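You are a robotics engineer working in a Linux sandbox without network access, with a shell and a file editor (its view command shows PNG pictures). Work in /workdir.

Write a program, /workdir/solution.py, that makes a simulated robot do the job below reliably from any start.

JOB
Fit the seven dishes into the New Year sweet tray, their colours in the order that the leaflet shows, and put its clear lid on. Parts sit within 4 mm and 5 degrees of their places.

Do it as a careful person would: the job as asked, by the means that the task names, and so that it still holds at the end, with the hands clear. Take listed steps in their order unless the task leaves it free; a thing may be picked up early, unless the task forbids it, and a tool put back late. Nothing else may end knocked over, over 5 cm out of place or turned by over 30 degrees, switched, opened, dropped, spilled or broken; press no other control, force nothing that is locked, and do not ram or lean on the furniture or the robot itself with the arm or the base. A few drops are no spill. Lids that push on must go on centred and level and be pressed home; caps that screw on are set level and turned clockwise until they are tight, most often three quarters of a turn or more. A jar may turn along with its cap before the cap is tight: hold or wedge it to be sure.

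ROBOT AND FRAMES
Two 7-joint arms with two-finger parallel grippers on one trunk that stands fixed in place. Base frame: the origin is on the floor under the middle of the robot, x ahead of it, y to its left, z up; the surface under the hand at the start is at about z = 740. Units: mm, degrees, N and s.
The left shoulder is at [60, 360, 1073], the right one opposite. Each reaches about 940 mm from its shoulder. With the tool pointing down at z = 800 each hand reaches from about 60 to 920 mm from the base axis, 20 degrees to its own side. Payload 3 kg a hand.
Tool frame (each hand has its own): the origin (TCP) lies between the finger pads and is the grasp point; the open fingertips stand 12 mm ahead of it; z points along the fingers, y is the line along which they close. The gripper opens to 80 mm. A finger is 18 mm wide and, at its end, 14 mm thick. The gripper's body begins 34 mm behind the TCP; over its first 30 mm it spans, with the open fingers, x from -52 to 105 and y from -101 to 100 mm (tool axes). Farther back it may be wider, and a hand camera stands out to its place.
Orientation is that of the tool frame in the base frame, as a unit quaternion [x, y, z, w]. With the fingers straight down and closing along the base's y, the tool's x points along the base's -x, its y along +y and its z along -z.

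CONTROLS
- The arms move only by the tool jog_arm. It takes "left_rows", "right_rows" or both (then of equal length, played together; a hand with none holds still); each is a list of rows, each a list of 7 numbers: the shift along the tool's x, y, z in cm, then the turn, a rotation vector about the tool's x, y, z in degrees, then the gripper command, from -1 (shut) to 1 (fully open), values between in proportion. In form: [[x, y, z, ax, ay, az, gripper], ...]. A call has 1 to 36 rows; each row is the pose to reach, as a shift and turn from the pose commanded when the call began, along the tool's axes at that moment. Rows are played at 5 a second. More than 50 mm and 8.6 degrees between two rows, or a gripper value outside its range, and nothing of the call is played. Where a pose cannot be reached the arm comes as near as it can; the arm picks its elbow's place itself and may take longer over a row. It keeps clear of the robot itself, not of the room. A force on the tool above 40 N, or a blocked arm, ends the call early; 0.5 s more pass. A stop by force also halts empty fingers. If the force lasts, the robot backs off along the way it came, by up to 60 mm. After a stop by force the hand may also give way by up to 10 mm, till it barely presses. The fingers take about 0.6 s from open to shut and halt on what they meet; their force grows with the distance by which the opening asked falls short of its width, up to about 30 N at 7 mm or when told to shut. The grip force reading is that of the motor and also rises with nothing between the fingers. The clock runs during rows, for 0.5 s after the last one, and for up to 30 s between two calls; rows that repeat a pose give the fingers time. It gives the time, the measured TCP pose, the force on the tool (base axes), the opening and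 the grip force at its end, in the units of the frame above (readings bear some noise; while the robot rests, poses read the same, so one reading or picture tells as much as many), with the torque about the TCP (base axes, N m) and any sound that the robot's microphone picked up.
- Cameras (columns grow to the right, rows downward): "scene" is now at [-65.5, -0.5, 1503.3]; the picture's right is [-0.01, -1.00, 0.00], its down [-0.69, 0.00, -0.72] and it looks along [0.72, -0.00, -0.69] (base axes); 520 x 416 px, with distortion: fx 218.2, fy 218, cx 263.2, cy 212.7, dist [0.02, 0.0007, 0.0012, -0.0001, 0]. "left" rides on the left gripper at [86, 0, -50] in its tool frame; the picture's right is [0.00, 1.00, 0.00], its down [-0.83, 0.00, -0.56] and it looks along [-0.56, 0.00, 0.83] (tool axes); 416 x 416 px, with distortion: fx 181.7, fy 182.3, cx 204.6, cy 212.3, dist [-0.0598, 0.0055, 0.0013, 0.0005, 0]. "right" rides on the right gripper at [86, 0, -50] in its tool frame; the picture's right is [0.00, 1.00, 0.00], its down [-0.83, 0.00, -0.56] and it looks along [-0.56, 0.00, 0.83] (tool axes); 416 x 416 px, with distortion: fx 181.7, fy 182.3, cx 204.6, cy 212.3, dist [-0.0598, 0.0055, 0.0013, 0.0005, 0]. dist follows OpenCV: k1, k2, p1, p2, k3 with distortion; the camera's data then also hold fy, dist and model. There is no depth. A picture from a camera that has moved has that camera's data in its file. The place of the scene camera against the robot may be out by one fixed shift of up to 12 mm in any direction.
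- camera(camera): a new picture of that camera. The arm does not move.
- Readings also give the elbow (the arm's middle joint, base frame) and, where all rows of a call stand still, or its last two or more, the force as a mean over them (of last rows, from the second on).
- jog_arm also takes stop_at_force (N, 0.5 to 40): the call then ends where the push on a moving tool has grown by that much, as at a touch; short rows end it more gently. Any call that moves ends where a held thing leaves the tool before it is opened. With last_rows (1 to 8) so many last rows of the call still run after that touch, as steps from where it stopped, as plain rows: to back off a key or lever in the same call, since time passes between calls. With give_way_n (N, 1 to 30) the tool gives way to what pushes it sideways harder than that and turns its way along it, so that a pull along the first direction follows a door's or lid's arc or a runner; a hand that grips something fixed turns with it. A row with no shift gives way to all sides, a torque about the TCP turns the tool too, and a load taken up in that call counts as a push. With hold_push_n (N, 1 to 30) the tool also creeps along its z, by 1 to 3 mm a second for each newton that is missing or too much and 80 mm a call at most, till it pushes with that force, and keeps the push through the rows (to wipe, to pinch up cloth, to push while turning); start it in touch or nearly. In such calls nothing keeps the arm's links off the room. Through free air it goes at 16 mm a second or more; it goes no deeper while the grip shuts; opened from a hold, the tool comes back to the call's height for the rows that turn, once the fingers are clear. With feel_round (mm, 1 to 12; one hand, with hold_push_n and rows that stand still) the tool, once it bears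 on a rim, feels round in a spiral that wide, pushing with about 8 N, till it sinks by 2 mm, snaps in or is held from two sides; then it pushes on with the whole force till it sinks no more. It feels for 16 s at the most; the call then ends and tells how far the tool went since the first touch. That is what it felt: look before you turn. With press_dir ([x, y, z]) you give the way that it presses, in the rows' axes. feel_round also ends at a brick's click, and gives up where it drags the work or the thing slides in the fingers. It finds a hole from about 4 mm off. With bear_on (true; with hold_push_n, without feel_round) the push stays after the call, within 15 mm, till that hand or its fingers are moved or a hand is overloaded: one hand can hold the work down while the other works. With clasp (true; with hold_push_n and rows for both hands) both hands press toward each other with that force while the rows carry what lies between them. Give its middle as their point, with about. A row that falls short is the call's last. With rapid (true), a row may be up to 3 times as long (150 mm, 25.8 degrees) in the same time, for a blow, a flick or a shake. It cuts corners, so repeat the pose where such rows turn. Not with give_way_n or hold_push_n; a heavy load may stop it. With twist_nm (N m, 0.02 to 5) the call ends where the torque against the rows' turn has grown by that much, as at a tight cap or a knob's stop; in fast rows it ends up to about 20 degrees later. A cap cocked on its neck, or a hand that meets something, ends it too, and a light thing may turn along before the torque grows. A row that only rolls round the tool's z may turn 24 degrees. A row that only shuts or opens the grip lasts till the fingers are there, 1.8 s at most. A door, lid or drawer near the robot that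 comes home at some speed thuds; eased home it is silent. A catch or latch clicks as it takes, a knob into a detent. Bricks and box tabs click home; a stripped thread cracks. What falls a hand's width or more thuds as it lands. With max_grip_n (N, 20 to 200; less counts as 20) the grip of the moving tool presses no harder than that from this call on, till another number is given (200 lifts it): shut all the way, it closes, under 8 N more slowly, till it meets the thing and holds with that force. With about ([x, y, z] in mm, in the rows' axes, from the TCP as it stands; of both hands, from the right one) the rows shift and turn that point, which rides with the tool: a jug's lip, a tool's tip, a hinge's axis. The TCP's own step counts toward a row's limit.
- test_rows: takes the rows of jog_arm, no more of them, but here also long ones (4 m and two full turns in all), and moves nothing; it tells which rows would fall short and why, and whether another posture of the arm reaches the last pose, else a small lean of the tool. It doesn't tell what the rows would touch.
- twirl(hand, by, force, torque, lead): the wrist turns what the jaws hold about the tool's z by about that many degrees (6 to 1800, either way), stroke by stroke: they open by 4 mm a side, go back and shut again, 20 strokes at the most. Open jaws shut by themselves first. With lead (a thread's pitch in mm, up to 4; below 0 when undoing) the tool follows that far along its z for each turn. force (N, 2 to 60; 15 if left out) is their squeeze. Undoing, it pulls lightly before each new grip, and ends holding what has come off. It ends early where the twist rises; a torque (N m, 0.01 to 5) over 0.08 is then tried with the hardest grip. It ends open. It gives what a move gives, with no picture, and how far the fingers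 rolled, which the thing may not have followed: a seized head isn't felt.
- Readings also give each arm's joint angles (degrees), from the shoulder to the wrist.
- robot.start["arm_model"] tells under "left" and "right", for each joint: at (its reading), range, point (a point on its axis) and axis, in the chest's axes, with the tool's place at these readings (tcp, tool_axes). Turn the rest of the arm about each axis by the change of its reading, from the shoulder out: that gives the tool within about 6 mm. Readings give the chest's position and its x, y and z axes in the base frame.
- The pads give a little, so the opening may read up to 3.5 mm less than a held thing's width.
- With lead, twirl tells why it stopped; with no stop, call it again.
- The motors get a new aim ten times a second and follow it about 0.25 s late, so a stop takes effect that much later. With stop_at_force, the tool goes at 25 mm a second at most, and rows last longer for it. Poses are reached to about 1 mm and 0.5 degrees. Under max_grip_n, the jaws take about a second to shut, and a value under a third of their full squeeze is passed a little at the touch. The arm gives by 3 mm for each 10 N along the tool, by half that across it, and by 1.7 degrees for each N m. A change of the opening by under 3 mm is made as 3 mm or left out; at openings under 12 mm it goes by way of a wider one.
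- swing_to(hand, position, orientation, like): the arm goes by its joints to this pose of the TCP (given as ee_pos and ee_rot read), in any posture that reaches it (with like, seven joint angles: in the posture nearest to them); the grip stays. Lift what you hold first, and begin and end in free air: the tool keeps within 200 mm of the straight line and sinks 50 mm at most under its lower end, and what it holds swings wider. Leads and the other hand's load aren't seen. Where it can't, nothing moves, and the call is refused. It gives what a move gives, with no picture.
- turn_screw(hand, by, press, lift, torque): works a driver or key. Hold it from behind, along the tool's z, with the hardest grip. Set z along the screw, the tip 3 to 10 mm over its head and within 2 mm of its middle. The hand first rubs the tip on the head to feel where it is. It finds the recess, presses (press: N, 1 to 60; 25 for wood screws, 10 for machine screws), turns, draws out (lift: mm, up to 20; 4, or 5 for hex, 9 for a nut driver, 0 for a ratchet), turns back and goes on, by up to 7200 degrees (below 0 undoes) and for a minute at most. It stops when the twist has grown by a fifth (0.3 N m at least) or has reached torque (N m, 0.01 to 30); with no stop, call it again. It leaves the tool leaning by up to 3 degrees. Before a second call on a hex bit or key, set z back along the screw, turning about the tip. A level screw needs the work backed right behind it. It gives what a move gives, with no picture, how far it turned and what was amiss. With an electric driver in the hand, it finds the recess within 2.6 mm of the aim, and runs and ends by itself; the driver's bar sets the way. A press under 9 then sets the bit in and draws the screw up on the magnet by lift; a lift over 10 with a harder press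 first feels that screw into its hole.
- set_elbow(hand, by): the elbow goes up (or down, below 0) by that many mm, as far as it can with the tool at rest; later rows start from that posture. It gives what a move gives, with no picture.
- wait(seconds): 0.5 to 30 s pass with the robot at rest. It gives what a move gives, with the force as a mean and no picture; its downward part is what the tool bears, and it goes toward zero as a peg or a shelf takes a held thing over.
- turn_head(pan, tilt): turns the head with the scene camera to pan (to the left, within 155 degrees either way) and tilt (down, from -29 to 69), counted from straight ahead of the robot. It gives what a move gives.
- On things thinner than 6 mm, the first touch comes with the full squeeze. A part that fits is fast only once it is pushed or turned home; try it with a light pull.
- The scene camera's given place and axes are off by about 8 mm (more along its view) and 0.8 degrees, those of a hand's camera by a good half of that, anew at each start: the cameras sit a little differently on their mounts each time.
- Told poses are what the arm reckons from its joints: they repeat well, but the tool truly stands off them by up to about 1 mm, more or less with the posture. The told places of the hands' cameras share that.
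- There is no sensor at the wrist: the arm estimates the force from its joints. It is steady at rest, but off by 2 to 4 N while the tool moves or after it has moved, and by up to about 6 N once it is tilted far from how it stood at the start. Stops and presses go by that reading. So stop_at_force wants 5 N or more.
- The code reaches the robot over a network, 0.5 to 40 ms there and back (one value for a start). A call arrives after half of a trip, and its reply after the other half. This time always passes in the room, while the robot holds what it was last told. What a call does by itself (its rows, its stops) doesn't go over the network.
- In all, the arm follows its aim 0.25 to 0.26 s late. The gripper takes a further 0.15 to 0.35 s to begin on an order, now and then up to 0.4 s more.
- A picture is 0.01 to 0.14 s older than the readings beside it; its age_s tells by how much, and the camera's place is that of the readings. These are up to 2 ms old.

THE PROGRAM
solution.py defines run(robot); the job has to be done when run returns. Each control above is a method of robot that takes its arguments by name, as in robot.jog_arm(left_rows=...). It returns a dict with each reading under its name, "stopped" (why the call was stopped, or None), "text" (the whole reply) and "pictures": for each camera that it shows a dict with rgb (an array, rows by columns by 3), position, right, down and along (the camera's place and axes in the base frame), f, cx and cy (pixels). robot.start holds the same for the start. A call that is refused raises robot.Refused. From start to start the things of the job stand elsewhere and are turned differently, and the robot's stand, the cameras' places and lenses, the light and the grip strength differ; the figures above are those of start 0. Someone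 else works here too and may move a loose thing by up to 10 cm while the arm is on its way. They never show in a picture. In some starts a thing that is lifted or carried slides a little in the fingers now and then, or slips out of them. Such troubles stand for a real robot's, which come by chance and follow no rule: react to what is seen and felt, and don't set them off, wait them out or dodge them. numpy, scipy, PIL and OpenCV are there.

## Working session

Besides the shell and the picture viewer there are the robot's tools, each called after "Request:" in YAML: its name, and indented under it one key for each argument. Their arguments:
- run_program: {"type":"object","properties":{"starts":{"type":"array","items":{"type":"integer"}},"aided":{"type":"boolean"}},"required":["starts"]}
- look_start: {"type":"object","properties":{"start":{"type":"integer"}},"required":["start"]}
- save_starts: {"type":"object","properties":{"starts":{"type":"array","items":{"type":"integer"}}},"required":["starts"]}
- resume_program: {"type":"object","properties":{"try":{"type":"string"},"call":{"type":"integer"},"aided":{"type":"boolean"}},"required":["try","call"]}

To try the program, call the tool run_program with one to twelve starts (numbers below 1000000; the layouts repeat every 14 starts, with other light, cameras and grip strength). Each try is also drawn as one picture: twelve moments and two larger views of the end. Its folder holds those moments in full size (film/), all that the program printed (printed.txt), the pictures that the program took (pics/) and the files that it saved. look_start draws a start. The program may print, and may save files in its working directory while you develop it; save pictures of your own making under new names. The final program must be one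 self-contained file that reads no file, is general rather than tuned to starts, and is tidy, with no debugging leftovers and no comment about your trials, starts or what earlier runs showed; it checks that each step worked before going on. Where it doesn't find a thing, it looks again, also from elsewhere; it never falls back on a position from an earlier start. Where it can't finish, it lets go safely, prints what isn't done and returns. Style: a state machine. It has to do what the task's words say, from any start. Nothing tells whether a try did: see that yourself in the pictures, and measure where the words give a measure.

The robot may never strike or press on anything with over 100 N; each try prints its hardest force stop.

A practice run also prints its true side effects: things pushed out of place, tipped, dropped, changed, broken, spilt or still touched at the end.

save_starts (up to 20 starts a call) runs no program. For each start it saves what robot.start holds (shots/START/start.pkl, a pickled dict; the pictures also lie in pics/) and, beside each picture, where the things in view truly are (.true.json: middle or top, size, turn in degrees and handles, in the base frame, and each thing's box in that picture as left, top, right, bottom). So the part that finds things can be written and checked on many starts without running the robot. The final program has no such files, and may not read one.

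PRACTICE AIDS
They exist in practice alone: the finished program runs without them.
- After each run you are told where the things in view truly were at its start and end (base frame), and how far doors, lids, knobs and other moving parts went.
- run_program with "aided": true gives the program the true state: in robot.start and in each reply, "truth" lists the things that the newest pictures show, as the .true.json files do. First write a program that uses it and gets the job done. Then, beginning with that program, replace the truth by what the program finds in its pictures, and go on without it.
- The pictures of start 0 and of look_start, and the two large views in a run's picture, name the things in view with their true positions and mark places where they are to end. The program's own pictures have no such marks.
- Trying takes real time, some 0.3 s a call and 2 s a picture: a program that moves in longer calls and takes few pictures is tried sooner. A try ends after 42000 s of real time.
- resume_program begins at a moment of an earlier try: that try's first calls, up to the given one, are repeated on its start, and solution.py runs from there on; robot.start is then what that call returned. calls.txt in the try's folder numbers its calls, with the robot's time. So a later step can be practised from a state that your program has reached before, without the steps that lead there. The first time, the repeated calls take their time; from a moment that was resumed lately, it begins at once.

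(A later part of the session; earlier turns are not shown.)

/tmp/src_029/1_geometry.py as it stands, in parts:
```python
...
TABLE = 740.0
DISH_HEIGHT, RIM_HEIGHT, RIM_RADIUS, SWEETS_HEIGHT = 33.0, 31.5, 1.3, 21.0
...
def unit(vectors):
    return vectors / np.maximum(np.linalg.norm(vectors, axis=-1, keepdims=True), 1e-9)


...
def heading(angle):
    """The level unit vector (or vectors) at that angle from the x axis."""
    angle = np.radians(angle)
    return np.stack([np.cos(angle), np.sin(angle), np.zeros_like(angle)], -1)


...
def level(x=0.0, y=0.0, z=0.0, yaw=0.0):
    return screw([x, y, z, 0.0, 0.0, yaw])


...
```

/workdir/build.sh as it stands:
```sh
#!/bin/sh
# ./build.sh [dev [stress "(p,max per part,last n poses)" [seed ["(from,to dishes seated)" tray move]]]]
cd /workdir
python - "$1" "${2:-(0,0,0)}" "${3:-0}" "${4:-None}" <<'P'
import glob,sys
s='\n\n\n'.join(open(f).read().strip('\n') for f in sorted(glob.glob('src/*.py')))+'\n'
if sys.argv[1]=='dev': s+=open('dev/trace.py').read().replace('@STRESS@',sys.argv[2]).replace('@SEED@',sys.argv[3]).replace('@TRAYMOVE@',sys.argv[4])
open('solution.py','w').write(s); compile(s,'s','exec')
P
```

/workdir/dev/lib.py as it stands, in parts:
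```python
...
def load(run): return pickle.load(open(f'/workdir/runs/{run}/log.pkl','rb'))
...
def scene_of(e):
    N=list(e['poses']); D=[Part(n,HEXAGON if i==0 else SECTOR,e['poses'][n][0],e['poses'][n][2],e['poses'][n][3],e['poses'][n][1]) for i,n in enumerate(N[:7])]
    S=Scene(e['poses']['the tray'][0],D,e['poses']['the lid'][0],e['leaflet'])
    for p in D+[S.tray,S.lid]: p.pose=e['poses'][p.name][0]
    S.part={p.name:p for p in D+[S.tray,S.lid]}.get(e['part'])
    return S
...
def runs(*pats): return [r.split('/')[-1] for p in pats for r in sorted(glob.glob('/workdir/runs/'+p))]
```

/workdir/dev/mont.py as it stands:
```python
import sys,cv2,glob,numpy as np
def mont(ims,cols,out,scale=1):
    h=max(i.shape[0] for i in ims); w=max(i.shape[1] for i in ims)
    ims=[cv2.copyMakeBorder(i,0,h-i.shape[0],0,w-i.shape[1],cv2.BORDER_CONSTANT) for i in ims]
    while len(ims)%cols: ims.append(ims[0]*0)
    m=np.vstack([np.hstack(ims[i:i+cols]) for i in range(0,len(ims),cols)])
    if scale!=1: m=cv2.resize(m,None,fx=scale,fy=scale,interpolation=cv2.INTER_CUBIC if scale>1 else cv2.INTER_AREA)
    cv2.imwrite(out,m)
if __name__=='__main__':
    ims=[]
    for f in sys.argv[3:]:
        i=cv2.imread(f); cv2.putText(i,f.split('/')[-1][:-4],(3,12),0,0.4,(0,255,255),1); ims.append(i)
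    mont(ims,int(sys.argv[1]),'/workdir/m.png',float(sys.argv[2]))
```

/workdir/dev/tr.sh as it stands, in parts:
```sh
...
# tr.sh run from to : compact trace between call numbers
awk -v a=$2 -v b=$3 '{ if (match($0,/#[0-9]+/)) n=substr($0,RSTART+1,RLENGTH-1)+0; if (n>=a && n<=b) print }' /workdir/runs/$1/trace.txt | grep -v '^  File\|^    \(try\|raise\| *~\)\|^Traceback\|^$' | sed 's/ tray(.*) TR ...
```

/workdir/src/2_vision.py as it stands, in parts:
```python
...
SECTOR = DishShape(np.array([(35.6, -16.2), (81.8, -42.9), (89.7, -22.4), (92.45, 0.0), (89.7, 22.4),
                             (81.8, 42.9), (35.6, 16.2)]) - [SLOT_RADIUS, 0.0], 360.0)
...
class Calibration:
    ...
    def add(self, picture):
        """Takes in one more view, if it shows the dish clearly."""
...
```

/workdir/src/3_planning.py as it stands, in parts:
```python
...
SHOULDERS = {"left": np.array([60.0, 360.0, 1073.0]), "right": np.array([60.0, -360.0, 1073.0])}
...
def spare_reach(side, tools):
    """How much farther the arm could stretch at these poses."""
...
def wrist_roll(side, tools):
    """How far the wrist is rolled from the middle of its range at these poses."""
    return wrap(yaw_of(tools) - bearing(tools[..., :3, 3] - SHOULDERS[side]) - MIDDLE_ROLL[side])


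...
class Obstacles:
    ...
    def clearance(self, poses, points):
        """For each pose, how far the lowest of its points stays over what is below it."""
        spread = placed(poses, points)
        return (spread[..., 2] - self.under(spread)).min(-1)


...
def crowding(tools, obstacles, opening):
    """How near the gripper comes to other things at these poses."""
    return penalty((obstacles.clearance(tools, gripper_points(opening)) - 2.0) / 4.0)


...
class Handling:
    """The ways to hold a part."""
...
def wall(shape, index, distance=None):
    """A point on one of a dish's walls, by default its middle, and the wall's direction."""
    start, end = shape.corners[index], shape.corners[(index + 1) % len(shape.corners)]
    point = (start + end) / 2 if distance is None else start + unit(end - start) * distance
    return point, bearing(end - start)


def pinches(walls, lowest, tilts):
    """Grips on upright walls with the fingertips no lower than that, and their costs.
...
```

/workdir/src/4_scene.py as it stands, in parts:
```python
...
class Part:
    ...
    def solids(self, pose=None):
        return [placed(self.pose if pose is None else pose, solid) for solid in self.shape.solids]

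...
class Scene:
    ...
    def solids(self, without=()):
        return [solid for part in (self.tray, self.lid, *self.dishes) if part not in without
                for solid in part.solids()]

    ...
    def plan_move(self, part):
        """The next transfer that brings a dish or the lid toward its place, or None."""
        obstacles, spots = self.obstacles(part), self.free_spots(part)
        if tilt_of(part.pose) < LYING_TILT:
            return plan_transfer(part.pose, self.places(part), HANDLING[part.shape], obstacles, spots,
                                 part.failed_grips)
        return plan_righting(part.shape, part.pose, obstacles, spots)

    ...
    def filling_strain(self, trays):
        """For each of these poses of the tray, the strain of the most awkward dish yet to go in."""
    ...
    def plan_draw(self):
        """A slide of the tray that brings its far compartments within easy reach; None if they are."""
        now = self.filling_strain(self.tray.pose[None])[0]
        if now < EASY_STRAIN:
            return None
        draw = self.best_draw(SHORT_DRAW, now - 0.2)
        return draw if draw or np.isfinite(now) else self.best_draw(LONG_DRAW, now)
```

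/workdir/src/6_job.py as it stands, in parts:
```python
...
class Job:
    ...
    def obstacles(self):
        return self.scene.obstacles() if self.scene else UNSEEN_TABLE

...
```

Request:
run_program:
  starts: [200,201,202,203,204,205,206,207,208,209,210,211]
  aided: true

```text
start 200: the program ran to its end; ended at 461 s after 225 calls; force stops 0; side effects: none; picture: runs/029_start200/film.png
truly, at the start (base frame, mm): lacquer sweet tray middle [805.0, -41.0, 751.0], turned -94.0 degrees; melon seed dish middle [673.0, 140.0, 756.0], turned -97.0 degrees; candied ginger dish middle [847.0, 277.0, 756.0], turned 97.0 degrees; sweet potato dish middle [629.0, -118.0, 756.0], turned -154.0 degrees; candied kumquat dish middle [791.0, 150.0, 756.0], turned -104.0 degrees; winter melon dish middle [696.0, 299.0, 756.0], turned 117.0 degrees; candied coconut dish middle [617.0, 34.0, 756.0], turned -24.0 degrees; tamarind dish middle [608.0, -330.0, 756.0], turned -113.0 degrees; clear tray lid middle [820.0, -377.0, 773.0], turned -95.0 degrees
truly, at the end (base frame, mm): lacquer sweet tray middle [762.0, -50.0, 751.0], turned -112.0 degrees; melon seed dish middle [738.0, -109.0, 765.0], turned -112.0 degrees; candied ginger dish middle [802.0, -100.0, 765.0], turned -52.0 degrees; sweet potato dish middle [825.0, -41.0, 765.0], turned 7.0 degrees; candied kumquat dish middle [787.0, 9.0, 765.0], turned 68.0 degrees; winter melon dish middle [724.0, 0.0, 765.0], turned 128.0 degrees; candied coconut dish middle [700.0, -59.0, 765.0], turned -172.0 degrees; tamarind dish middle [763.0, -50.0, 765.0], turned -112.0 degrees; clear tray lid middle [764.0, -49.0, 782.0], turned -88.0 degrees
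The seven dishes sit in the tray in the leaflet's order, and the lid is on.
RESULT OK worst [2.2 1. ] {'drop': 0, 'forced': 0, 'retry': 0, 'feel': 0, 'swing': 0, 'search': 0, 'aside': 0, 'nogrip': 1} cpu 45

start 201: the program ran to its end; ended at 554 s after 288 calls; force stops 0; side effects: none; picture: runs/029_start201/film.png
truly, at the start (base frame, mm): lacquer sweet tray middle [809.0, -88.0, 751.0], turned -96.0 degrees; melon seed dish middle [722.0, 136.0, 756.0], turned -72.0 degrees; candied ginger dish middle [842.0, 262.0, 756.0], turned 82.0 degrees; sweet potato dish middle [614.0, -210.0, 756.0], turned -166.0 degrees; candied kumquat dish middle [908.0, 121.0, 756.0], turned -80.0 degrees; winter melon dish middle [688.0, 282.0, 756.0], turned 76.0 degrees; candied coconut dish middle [631.0, -40.0, 756.0], turned -12.0 degrees; tamarind dish middle [600.0, -349.0, 756.0], turned -95.0 degrees; clear tray lid middle [821.0, -348.0, 773.0], turned -83.0 degrees
truly, at the end (base frame, mm): lacquer sweet tray middle [768.0, -98.0, 751.0], turned -115.0 degrees; melon seed dish middle [742.0, -156.0, 765.0], turned -115.0 degrees; candied ginger dish middle [806.0, -150.0, 765.0], turned -54.0 degrees; sweet potato dish middle [832.0, -91.0, 765.0], turned 6.0 degrees; candied kumquat dish middle [795.0, -40.0, 765.0], turned 66.0 degrees; winter melon dish middle [733.0, -45.0, 765.0], turned 125.0 degrees; candied coconut dish middle [704.0, -104.0, 765.0], turned -175.0 degrees; tamarind dish middle [767.0, -98.0, 765.0], turned -115.0 degrees; clear tray lid middle [770.0, -97.0, 782.0], turned -78.0 degrees
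The seven dishes sit in the tray in the leaflet's order, and the lid is on.
RESULT OK worst [2.2 1. ] {'drop': 3, 'forced': 0, 'retry': 0, 'feel': 0, 'swing': 0, 'search': 0, 'aside': 0, 'nogrip': 1} cpu 53

start 202: the program ran to its end; ended at 516 s after 261 calls; force stops 0; side effects: none; picture: runs/029_start202/film.png
truly, at the start (base frame, mm): lacquer sweet tray middle [794.0, -33.0, 751.0], turned -95.0 degrees; melon seed dish middle [651.0, 169.0, 756.0], turned -90.0 degrees; candied ginger dish middle [868.0, 284.0, 756.0], turned 72.0 degrees; sweet potato dish middle [614.0, -163.0, 756.0], turned 179.0 degrees; candied kumquat dish middle [818.0, 148.0, 756.0], turned -100.0 degrees; winter melon dish middle [673.0, 264.0, 756.0], turned 101.0 degrees; candied coconut dish middle [623.0, 77.0, 756.0], turned -2.0 degrees; tamarind dish middle [628.0, -401.0, 756.0], turned -69.0 degrees; clear tray lid middle [820.0, -332.0, 773.0], turned -97.0 degrees
truly, at the end (base frame, mm): lacquer sweet tray middle [752.0, -43.0, 751.0], turned -114.0 degrees; melon seed dish middle [727.0, -102.0, 765.0], turned -114.0 degrees; candied ginger dish middle [790.0, -94.0, 765.0], turned -54.0 degrees; sweet potato dish middle [816.0, -35.0, 765.0], turned 6.0 degrees; candied kumquat dish middle [778.0, 16.0, 765.0], turned 67.0 degrees; winter melon dish middle [714.0, 9.0, 765.0], turned 127.0 degrees; candied coconut dish middle [688.0, -50.0, 765.0], turned -173.0 degrees; tamarind dish middle [753.0, -44.0, 765.0], turned -54.0 degrees; clear tray lid middle [753.0, -43.0, 782.0], turned -88.0 degrees
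The seven dishes sit in the tray in the leaflet's order, and the lid is on.
RESULT OK worst [1.4 1. ] {'drop': 2, 'forced': 0, 'retry': 0, 'feel': 0, 'swing': 0, 'search': 0, 'aside': 0, 'nogrip': 1} cpu 46

start 203: the program ran to its end; ended at 463 s after 233 calls; force stops 0; side effects: none; picture: runs/029_start203/film.png
truly, at the start (base frame, mm): lacquer sweet tray middle [812.0, -84.0, 751.0], turned -92.0 degrees; melon seed dish middle [620.0, 142.0, 756.0], turned -88.0 degrees; candied ginger dish middle [924.0, 252.0, 756.0], turned 70.0 degrees; sweet potato dish middle [598.0, -198.0, 756.0], turned -174.0 degrees; candied kumquat dish middle [734.0, 133.0, 756.0], turned -77.0 degrees; winter melon dish middle [786.0, 278.0, 756.0], turned 75.0 degrees; candied coconut dish middle [609.0, -56.0, 756.0], turned -6.0 degrees; tamarind dish middle [622.0, -318.0, 756.0], turned -65.0 degrees; clear tray lid middle [808.0, -358.0, 773.0], turned -79.0 degrees
truly, at the end (base frame, mm): lacquer sweet tray middle [771.0, -91.0, 751.0], turned -110.0 degrees; melon seed dish middle [749.0, -152.0, 765.0], turned -109.0 degrees; candied ginger dish middle [812.0, -141.0, 765.0], turned -49.0 degrees; sweet potato dish middle [835.0, -81.0, 765.0], turned 10.0 degrees; candied kumquat dish middle [794.0, -32.0, 765.0], turned 70.0 degrees; winter melon dish middle [731.0, -43.0, 765.0], turned 130.0 degrees; candied coconut dish middle [709.0, -102.0, 765.0], turned -170.0 degrees; tamarind dish middle [771.0, -92.0, 765.0], turned -49.0 degrees; clear tray lid middle [771.0, -92.0, 782.0], turned -69.0 degrees
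The seven dishes sit in the tray in the leaflet's order, and the lid is on.
RESULT OK worst [1.6 1. ] {'drop': 1, 'forced': 0, 'retry': 0, 'feel': 3, 'swing': 0, 'search': 0, 'aside': 0, 'nogrip': 0} cpu 45

start 204: the program ran to its end; ended at 507 s after 263 calls; force stops 0; side effects: none; picture: runs/029_start204/film.png
truly, at the start (base frame, mm): lacquer sweet tray middle [799.0, -45.0, 751.0], turned -92.0 degrees; melon seed dish middle [697.0, 161.0, 756.0], turned -83.0 degrees; candied ginger dish middle [872.0, 270.0, 756.0], turned 81.0 degrees; sweet potato dish middle [600.0, -192.0, 756.0], turned -154.0 degrees; candied kumquat dish middle [831.0, 140.0, 756.0], turned -126.0 degrees; winter melon dish middle [727.0, 279.0, 756.0], turned 114.0 degrees; candied coconut dish middle [623.0, 16.0, 756.0], turned 4.0 degrees; tamarind dish middle [600.0, -375.0, 756.0], turned -84.0 degrees; clear tray lid middle [815.0, -337.0, 773.0], turned -97.0 degrees
truly, at the end (base frame, mm): lacquer sweet tray middle [757.0, -54.0, 751.0], turned -70.0 degrees; melon seed dish middle [778.0, -114.0, 765.0], turned -70.0 degrees; candied ginger dish middle [820.0, -67.0, 765.0], turned -11.0 degrees; sweet potato dish middle [798.0, -6.0, 765.0], turned 49.0 degrees; candied kumquat dish middle [735.0, 6.0, 765.0], turned 109.0 degrees; winter melon dish middle [694.0, -44.0, 765.0], turned 170.0 degrees; candied coconut dish middle [715.0, -104.0, 765.0], turned -130.0 degrees; tamarind dish middle [757.0, -55.0, 765.0], turned -70.0 degrees; clear tray lid middle [757.0, -55.0, 782.0], turned -103.0 degrees
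The seven dishes sit in the tray in the leaflet's order, and the lid is on.
RESULT OK worst [1.9 1. ] {'drop': 2, 'forced': 0, 'retry': 0, 'feel': 3, 'swing': 0, 'search': 0, 'aside': 0, 'nogrip': 0} cpu 46

start 205: the program ran to its end; ended at 485 s after 239 calls; force stops 0; side effects: none; picture: runs/029_start205/film.png
truly, at the start (base frame, mm): lacquer sweet tray middle [814.0, -71.0, 751.0], turned -82.0 degrees; melon seed dish middle [643.0, 151.0, 756.0], turned -87.0 degrees; candied ginger dish middle [842.0, 289.0, 756.0], turned 87.0 degrees; sweet potato dish middle [636.0, -133.0, 756.0], turned -167.0 degrees; candied kumquat dish middle [847.0, 195.0, 756.0], turned -115.0 degrees; winter melon dish middle [692.0, 294.0, 756.0], turned 128.0 degrees; candied coconut dish middle [606.0, 13.0, 756.0], turned 4.0 degrees; tamarind dish middle [612.0, -354.0, 756.0], turned -62.0 degrees; clear tray lid middle [833.0, -378.0, 773.0], turned -87.0 degrees
truly, at the end (base frame, mm): lacquer sweet tray middle [771.0, -71.0, 751.0], turned -60.0 degrees; melon seed dish middle [804.0, -126.0, 765.0], turned -59.0 degrees; candied ginger dish middle [836.0, -70.0, 765.0], turned 0.0 degrees; sweet potato dish middle [803.0, -16.0, 765.0], turned 62.0 degrees; candied kumquat dish middle [739.0, -17.0, 765.0], turned 120.0 degrees; winter melon dish middle [708.0, -71.0, 765.0], turned -180.0 degrees; candied coconut dish middle [740.0, -126.0, 765.0], turned -120.0 degrees; tamarind dish middle [771.0, -72.0, 765.0], turned -60.0 degrees; clear tray lid middle [772.0, -70.0, 782.0], turned -86.0 degrees
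The seven dishes sit in the tray in the leaflet's order, and the lid is on.
RESULT OK worst [1.4 2. ] {'drop': 2, 'forced': 0, 'retry': 0, 'feel': 0, 'swing': 0, 'search': 0, 'aside': 0, 'nogrip': 0} cpu 44

start 206: the program ran to its end; ended at 535 s after 272 calls; force stops 0; side effects: none; picture: runs/029_start206/film.png
truly, at the start (base frame, mm): lacquer sweet tray middle [794.0, -94.0, 751.0], turned -93.0 degrees; melon seed dish middle [685.0, 161.0, 756.0], turned -79.0 degrees; candied ginger dish middle [858.0, 247.0, 756.0], turned 87.0 degrees; sweet potato dish middle [622.0, -249.0, 756.0], turned -171.0 degrees; candied kumquat dish middle [862.0, 104.0, 756.0], turned -90.0 degrees; winter melon dish middle [626.0, 278.0, 756.0], turned 107.0 degrees; candied coconut dish middle [624.0, -2.0, 756.0], turned -10.0 degrees; tamarind dish middle [635.0, -400.0, 756.0], turned -61.0 degrees; clear tray lid middle [814.0, -336.0, 773.0], turned -85.0 degrees
truly, at the end (base frame, mm): lacquer sweet tray middle [752.0, -84.0, 751.0], turned -113.0 degrees; melon seed dish middle [726.0, -143.0, 765.0], turned -114.0 degrees; candied ginger dish middle [791.0, -136.0, 765.0], turned -54.0 degrees; sweet potato dish middle [816.0, -77.0, 765.0], turned 5.0 degrees; candied kumquat dish middle [778.0, -26.0, 765.0], turned 66.0 degrees; winter melon dish middle [714.0, -32.0, 765.0], turned 126.0 degrees; candied coconut dish middle [688.0, -92.0, 765.0], turned -174.0 degrees; tamarind dish middle [752.0, -84.0, 765.0], turned -53.0 degrees; clear tray lid middle [753.0, -84.0, 782.0], turned -79.0 degrees
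The seven dishes sit in the tray in the leaflet's order, and the lid is on.
RESULT OK worst [1.3 2. ] {'drop': 2, 'forced': 0, 'retry': 0, 'feel': 0, 'swing': 0, 'search': 0, 'aside': 0, 'nogrip': 0} cpu 51

start 207: the program ran to its end; ended at 428 s after 213 calls; force stops 0; side effects: none; picture: runs/029_start207/film.png
truly, at the start (base frame, mm): lacquer sweet tray middle [791.0, -60.0, 751.0], turned -89.0 degrees; melon seed dish middle [714.0, 131.0, 756.0], turned -85.0 degrees; candied ginger dish middle [847.0, 283.0, 756.0], turned 111.0 degrees; sweet potato dish middle [618.0, -132.0, 756.0], turned -174.0 degrees; candied kumquat dish middle [848.0, 111.0, 756.0], turned -109.0 degrees; winter melon dish middle [705.0, 301.0, 756.0], turned 96.0 degrees; candied coconut dish middle [603.0, 95.0, 756.0], turned -4.0 degrees; tamarind dish middle [609.0, -320.0, 756.0], turned -73.0 degrees; clear tray lid middle [818.0, -359.0, 773.0], turned -88.0 degrees
truly, at the end (base frame, mm): lacquer sweet tray middle [751.0, -50.0, 751.0], turned -68.0 degrees; melon seed dish middle [775.0, -110.0, 765.0], turned -68.0 degrees; candied ginger dish middle [814.0, -59.0, 765.0], turned -9.0 degrees; sweet potato dish middle [791.0, -1.0, 765.0], turned 52.0 degrees; candied kumquat dish middle [726.0, 8.0, 765.0], turned 112.0 degrees; winter melon dish middle [687.0, -42.0, 765.0], turned 173.0 degrees; candied coconut dish middle [712.0, -101.0, 765.0], turned -128.0 degrees; tamarind dish middle [751.0, -51.0, 765.0], turned -68.0 degrees; clear tray lid middle [752.0, -51.0, 782.0], turned -96.0 degrees
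The seven dishes sit in the tray in the leaflet's order, and the lid is on.
RESULT OK worst [1.7 1. ] {'drop': 0, 'forced': 0, 'retry': 0, 'feel': 0, 'swing': 0, 'search': 0, 'aside': 0, 'nogrip': 0} cpu 41

start 208: the program ran to its end; ended at 436 s after 216 calls; force stops 0; side effects: none; picture: runs/029_start208/film.png
truly, at the start (base frame, mm): lacquer sweet tray middle [811.0, -68.0, 751.0], turned -87.0 degrees; melon seed dish middle [667.0, 153.0, 756.0], turned -81.0 degrees; candied ginger dish middle [859.0, 286.0, 756.0], turned 112.0 degrees; sweet potato dish middle [613.0, -116.0, 756.0], turned -168.0 degrees; candied kumquat dish middle [788.0, 104.0, 756.0], turned -94.0 degrees; winter melon dish middle [714.0, 261.0, 756.0], turned 126.0 degrees; candied coconut dish middle [624.0, 38.0, 756.0], turned 17.0 degrees; tamarind dish middle [594.0, -360.0, 756.0], turned -69.0 degrees; clear tray lid middle [808.0, -354.0, 773.0], turned -86.0 degrees
truly, at the end (base frame, mm): lacquer sweet tray middle [771.0, -60.0, 751.0], turned -67.0 degrees; melon seed dish middle [796.0, -119.0, 765.0], turned -67.0 degrees; candied ginger dish middle [834.0, -67.0, 765.0], turned -7.0 degrees; sweet potato dish middle [809.0, -9.0, 765.0], turned 55.0 degrees; candied kumquat dish middle [746.0, -2.0, 765.0], turned 113.0 degrees; winter melon dish middle [708.0, -53.0, 765.0], turned 174.0 degrees; candied coconut dish middle [733.0, -111.0, 765.0], turned -125.0 degrees; tamarind dish middle [771.0, -60.0, 765.0], turned -67.0 degrees; clear tray lid middle [773.0, -60.0, 782.0], turned -93.0 degrees
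The seven dishes sit in the tray in the leaflet's order, and the lid is on.
RESULT OK worst [2. 2.] {'drop': 0, 'forced': 0, 'retry': 0, 'feel': 0, 'swing': 0, 'search': 0, 'aside': 0, 'nogrip': 0} cpu 42

start 209: the program ran to its end; ended at 441 s after 217 calls; force stops 0; side effects: none; picture: runs/029_start209/film.png
truly, at the start (base frame, mm): lacquer sweet tray middle [805.0, -59.0, 751.0], turned -85.0 degrees; melon seed dish middle [674.0, 159.0, 756.0], turned -79.0 degrees; candied ginger dish middle [870.0, 255.0, 756.0], turned 99.0 degrees; sweet potato dish middle [607.0, -115.0, 756.0], turned -176.0 degrees; candied kumquat dish middle [802.0, 130.0, 756.0], turned -80.0 degrees; winter melon dish middle [648.0, 281.0, 756.0], turned 90.0 degrees; candied coconut dish middle [624.0, 28.0, 756.0], turned -5.0 degrees; tamarind dish middle [640.0, -337.0, 756.0], turned -82.0 degrees; clear tray lid middle [857.0, -344.0, 773.0], turned -65.0 degrees
truly, at the end (base frame, mm): lacquer sweet tray middle [764.0, -61.0, 751.0], turned -66.0 degrees; melon seed dish middle [790.0, -119.0, 765.0], turned -65.0 degrees; candied ginger dish middle [827.0, -67.0, 765.0], turned -6.0 degrees; sweet potato dish middle [802.0, -9.0, 765.0], turned 55.0 degrees; candied kumquat dish middle [737.0, -3.0, 765.0], turned 115.0 degrees; winter melon dish middle [701.0, -55.0, 765.0], turned 175.0 degrees; candied coconut dish middle [727.0, -113.0, 765.0], turned -126.0 degrees; tamarind dish middle [764.0, -61.0, 765.0], turned -65.0 degrees; clear tray lid middle [764.0, -60.0, 782.0], turned -70.0 degrees
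The seven dishes sit in the tray in the leaflet's order, and the lid is on.
RESULT OK worst [1.1 1. ] {'drop': 0, 'forced': 0, 'retry': 0, 'feel': 0, 'swing': 0, 'search': 0, 'aside': 0, 'nogrip': 0} cpu 43

start 210: the program ran to its end; ended at 466 s after 234 calls; force stops 0; side effects: none; picture: runs/029_start210/film.png
truly, at the start (base frame, mm): lacquer sweet tray middle [785.0, -29.0, 751.0], turned -92.0 degrees; melon seed dish middle [666.0, 147.0, 756.0], turned -104.0 degrees; candied ginger dish middle [899.0, 265.0, 756.0], turned 88.0 degrees; sweet potato dish middle [593.0, -174.0, 756.0], turned -159.0 degrees; candied kumquat dish middle [808.0, 147.0, 756.0], turned -89.0 degrees; winter melon dish middle [784.0, 314.0, 756.0], turned 117.0 degrees; candied coconut dish middle [605.0, -40.0, 756.0], turned 22.0 degrees; tamarind dish middle [604.0, -345.0, 756.0], turned -65.0 degrees; clear tray lid middle [820.0, -381.0, 773.0], turned -110.0 degrees
truly, at the end (base frame, mm): lacquer sweet tray middle [753.0, -27.0, 751.0], turned -71.0 degrees; melon seed dish middle [773.0, -88.0, 765.0], turned -71.0 degrees; candied ginger dish middle [817.0, -40.0, 765.0], turned -11.0 degrees; sweet potato dish middle [797.0, 21.0, 765.0], turned 48.0 degrees; candied kumquat dish middle [733.0, 33.0, 765.0], turned 108.0 degrees; winter melon dish middle [690.0, -15.0, 765.0], turned 169.0 degrees; candied coconut dish middle [712.0, -76.0, 765.0], turned -131.0 degrees; tamarind dish middle [754.0, -28.0, 765.0], turned -71.0 degrees; clear tray lid middle [753.0, -28.0, 782.0], turned -91.0 degrees
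The seven dishes sit in the tray in the leaflet's order, and the lid is on.
RESULT OK worst [2. 1.] {'drop': 2, 'forced': 0, 'retry': 0, 'feel': 0, 'swing': 0, 'search': 0, 'aside': 0, 'nogrip': 0} cpu 45

start 211: the program ran to its end; ended at 480 s after 241 calls; force stops 0; side effects: none; picture: runs/029_start211/film.png
truly, at the start (base frame, mm): lacquer sweet tray middle [781.0, -36.0, 751.0], turned -93.0 degrees; melon seed dish middle [719.0, 140.0, 756.0], turned -72.0 degrees; candied ginger dish middle [914.0, 280.0, 756.0], turned 66.0 degrees; sweet potato dish middle [651.0, -225.0, 756.0], turned -162.0 degrees; candied kumquat dish middle [845.0, 169.0, 756.0], turned -125.0 degrees; winter melon dish middle [704.0, 261.0, 756.0], turned 102.0 degrees; candied coconut dish middle [596.0, 36.0, 756.0], turned 20.0 degrees; tamarind dish middle [590.0, -334.0, 756.0], turned -78.0 degrees; clear tray lid middle [826.0, -325.0, 773.0], turned -90.0 degrees
truly, at the end (base frame, mm): lacquer sweet tray middle [743.0, -49.0, 751.0], turned -74.0 degrees; melon seed dish middle [761.0, -110.0, 765.0], turned -74.0 degrees; candied ginger dish middle [806.0, -64.0, 765.0], turned -14.0 degrees; sweet potato dish middle [788.0, -3.0, 765.0], turned 46.0 degrees; candied kumquat dish middle [726.0, 13.0, 765.0], turned 106.0 degrees; winter melon dish middle [681.0, -33.0, 765.0], turned 167.0 degrees; candied coconut dish middle [699.0, -95.0, 765.0], turned -134.0 degrees; tamarind dish middle [744.0, -48.0, 765.0], turned -74.0 degrees; clear tray lid middle [744.0, -49.0, 782.0], turned -74.0 degrees
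The seven dishes sit in the tray in the leaflet's order, and the lid is on.
RESULT OK worst [1.4 1. ] {'drop': 0, 'forced': 0, 'retry': 0, 'feel': 0, 'swing': 0, 'search': 0, 'aside': 0, 'nogrip': 1} cpu 43
```

```bash
cd /workdir/dev && for r in 200 201 202 211; do echo == $r; grep -B2 -A2 "grip>let_go" ../runs/029_start$r/trace.txt | sed 's/ tray(.*) TRUE [^r]*rel/ rel/; s/ J\[.*\]//; s/stopped in row//; s/ rel(.*//; s/ m[0-9]*\/.*//; s/\.0\([] ,)]\|$\)/\1/g' | cut -c1-130; done; grep -c "NOT SEEN\|NO WAY\|passed its limit\|short" ../runs/029*/trace.txt | tr '\n' ' ' | sed 's#../runs/029_start##g; s#/trace.txt##g'
```

```text
== 200
#46 choose>approach the middle dish right final tilt 15
#48 approach>grip (606.8 -330 740 y6.9 t0) TRUE [608, -330] y-113 t0 z740 
#51 grip>let_go w0 
#55 check>choose (605 -423.2 740 y6.1 t0) TRUE [606, -423] y-113 t0 z740
#55 choose>approach the middle dish right final tilt 20
== 201
#151 choose>approach the left dish left STAGE tilt 30
#154 approach>grip (907.9 120.7 740 y-80.6 t0) TRUE [908, 121] y-80 t0 z740 
#157 grip>let_go w0 
#161 check>choose (886.2 208.6 740 y-79.2 t0) TRUE [886, 207] y-79 t0 z740 
#161 choose>approach the left dish left STAGE tilt 25
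== 202
#229 choose>approach the lid right final tilt 15
#231 approach>grip (820.3 -332.1 740 y0 t0) TRUE [820, -332] y-97 t0 z740 
#234 grip>let_go w0 
#238 check>choose (822.6 -407.7 740 y0 t0) TRUE [822, -407] y-96 t0 z740
#238 choose>approach the lid right final tilt 15
== 211
#35 choose>approach the tray right STAGE tilt 10
#37 approach>grip (782.5 -36.4 740 y-93.5 t0) TRUE [781, -36] y-93 t0 z740 
#40 grip>let_go w0 
#44 check>choose (845.7 -96.9 740 y-90.1 t0) TRUE [845, -96] y-90 t0 z740 
#44 choose>approach the tray right STAGE tilt 10
200:0 201:0 202:0 203:0 204:0 205:0 206:0 207:0 208:0 209:0 210:0 211:0 
```

```bash
cd /workdir/dev && cat > t28.py <<'E'
# reach after a worker's move: for each layout and part, move it 60/100 mm and plan
from lib import *
from multiprocessing import Pool
def one(run):
    L=load(run); out=[]; seen=set()
    for e in L:
        if e['state']!='approach' or e['part'] in seen: continue
        seen.add(e['part'])
        if len(sys.argv)>1 and sys.argv[1] not in e['part']: continue
        S=scene_of(e); part=S.part; home=part.pose; S.tray_start=S.tray.pose
        S.known_table=scene_of([x for x in L if x['poses']][0]).known_table
        if part is not S.tray and np.linalg.norm(home[:2,3])<780: continue
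        ob=S.obstacles(part); sol=part.shape.solids[0].copy(); sol[:,2]=1; sol=np.vstack([sol+7*unit(sol*[1,1,0]),sol*[.5,.5,1]])
        for a in range(0,360,30):
            for d in (65,100):
                part.pose=level(*d*heading(a))@home
                if ob.clearance(part.pose[None],sol)[0]<=0: continue
                r=np.linalg.norm(part.pose[:2,3])
                if r<np.linalg.norm(home[:2,3])-25: out.append((run,part.name,r,part.pose[:2,3],True)); continue
                ok=(S.plan_draw() is not None or np.isfinite(S.filling_strain(S.tray.pose[None])[0])) if part is S.tray else S.plan_move(part) is not None
                out.append((run,part.name,r,part.pose[:2,3],ok))
    return out
with Pool(2) as P: R=[x for o in P.map(one,runs('029*','028_start2','023_start3'),1) for x in o]
for n in sorted({x[1] for x in R}):
    X=[x for x in R if x[1]==n]; B=sorted([x for x in X if not x[4]],key=lambda x:x[2])
    print(n,len(X),'bad',len(B),'bad within 925:',sum(x[2]<925 for x in B),'max ok %.0f'%max(x[2] for x in X if x[4]),[(x[0][-3:],int(x[2]),x[3].astype(int).tolist()) for x in B[:6]])
E
time OMP_NUM_THREADS=1 timeout 570 python t28.py
```

```text
the far right dish 250 bad 40 bad within 925: 0 max ok 1004 [('203', 936, [924, 149]), ('rt2', 966, [942, 211]), ('211', 974, [948, 224]), ('208', 975, [946, 236]), ('203', 976, [957, 193]), ('201', 978, [942, 261])]
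the left dish 208 bad 16 bad within 925: 10 max ok 965 [('209', 890, [887, 80]), ('206', 896, [895, 48]), ('207', 898, [898, 24]), ('rt2', 900, [897, 70]), ('201', 908, [907, 20]), ('207', 908, [904, 78])]
the lid 240 bad 7 bad within 925: 0 max ok 1031 [('rt3', 989, [933, -329]), ('rt3', 1009, [942, -361]), ('rt3', 1013, [933, -394]), ('209', 1021, [929, -421]), ('rt3', 1030, [927, -448]), ('rt3', 1042, [977, -361])]
the near left dish 72 bad 0 bad within 925: 0 max ok 946 []
the tray 64 bad 0 bad within 925: 0 max ok 880 []
real	0m55.364s
user	1m32.565s
sys	0m11.137s
```

```bash
cd /workdir/dev && cat > t29.py <<'E'
from lib import *
import lib
from multiprocessing import Pool
def handling(walls,tilts):
    g,c=pinches(walls,SWEETS_HEIGHT+1.5,tilts); return Handling(g,c,20.0,(1.2,5.0),4.0,TABLE+53.0)
W=[wall(SECTOR,0,17),wall(SECTOR,0,27),wall(SECTOR,2),wall(SECTOR,3),wall(SECTOR,5,26),wall(SECTOR,5,36),wall(SECTOR,6)]
T0=(0,10,15,20,25,30)
VAR={'now':handling(W,T0),'t35':handling(W,T0+(35,)),'t40':handling(W,T0+(35,40))}
def one(run):
    L=load(run); out=[]; seen=set()
    for e in L:
        if e['state']!='approach' or e['part'] in seen or e['part'] not in('the left dish','the far right dish'): continue
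        seen.add(e['part']); S=scene_of(e); part=S.part; home=part.pose
        ob=S.obstacles(part); sol=part.shape.solids[0].copy(); sol[:,2]=1; sol=np.vstack([sol+7*unit(sol*[1,1,0]),sol*[.5,.5,1]])
        for a in range(0,360,30):
            for d in (65,100):
                P=level(*d*heading(a))@home
                if ob.clearance(P[None],sol)[0]<=0: continue
                row=[np.linalg.norm(P[:2,3])]
                for h in VAR.values():
                    tools=P@h.grips; free=np.isfinite(crowding(tools,ob,20.0))
                    row.append(max(np.where(free&(abs(wrist_roll(s,tools))<160),spare_reach(s,tools),-99).max() for s in SHOULDERS))
                row.append(max(spare_reach(s,P@VAR['now'].grips).max() for s in SHOULDERS)); out.append(row)
    return out
with Pool(2) as P: R=np.array([x for o in P.map(one,runs('029*','028_start2','023_start3'),1) for x in o])
for cap in (925,2000):
    X=R[R[:,0]<cap]; print('cap',cap,len(X))
    for i,n in enumerate(list(VAR)+['now, no obstacles']): print('  ',n,[int((X[:,i+1]<m).sum()) for m in(10,5,2)])
E
OMP_NUM_THREADS=1 timeout 570 python t29.py
```

```text
cap 925 326
   now [10, 8, 8]
   t35 [9, 6, 4]
   t40 [8, 4, 3]
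   now, no obstacles [9, 5, 5]
cap 2000 479
   now [56, 49, 46]
   t35 [47, 37, 33]
   t40 [38, 29, 27]
   now, no obstacles [55, 46, 43]
```

```bash
cd /workdir && ./build.sh && cp solution.py /tmp/final_030.py && rm -rf /tmp/src_030 && cp -r src /tmp/src_030 && md5sum solution.py && grep -n -i "start [0-9]\|trial\|debug\|open(\|pickle\|truth\|^import\|^from\|print(" solution.py; tail -5 solution.py
```

```text
ff55c8ac09ae1e92e3b4539747b06d8a  solution.py
7:import contextlib
8:import itertools
9:from dataclasses import dataclass
11:import cv2
12:import numpy as np
13:from scipy.optimize import least_squares, linear_sum_assignment
14:from scipy.spatial.transform import Rotation, Slerp
1503:                print(f"Stopped: {trouble}")
1795:        print("The seven dishes sit in the tray in the leaflet's order, and the lid is on.")
1800:        print(f"Not in place: {', '.join(waiting) or 'the hands'}.")
        self.rest()


def run(robot):
    Job(robot).run()
```

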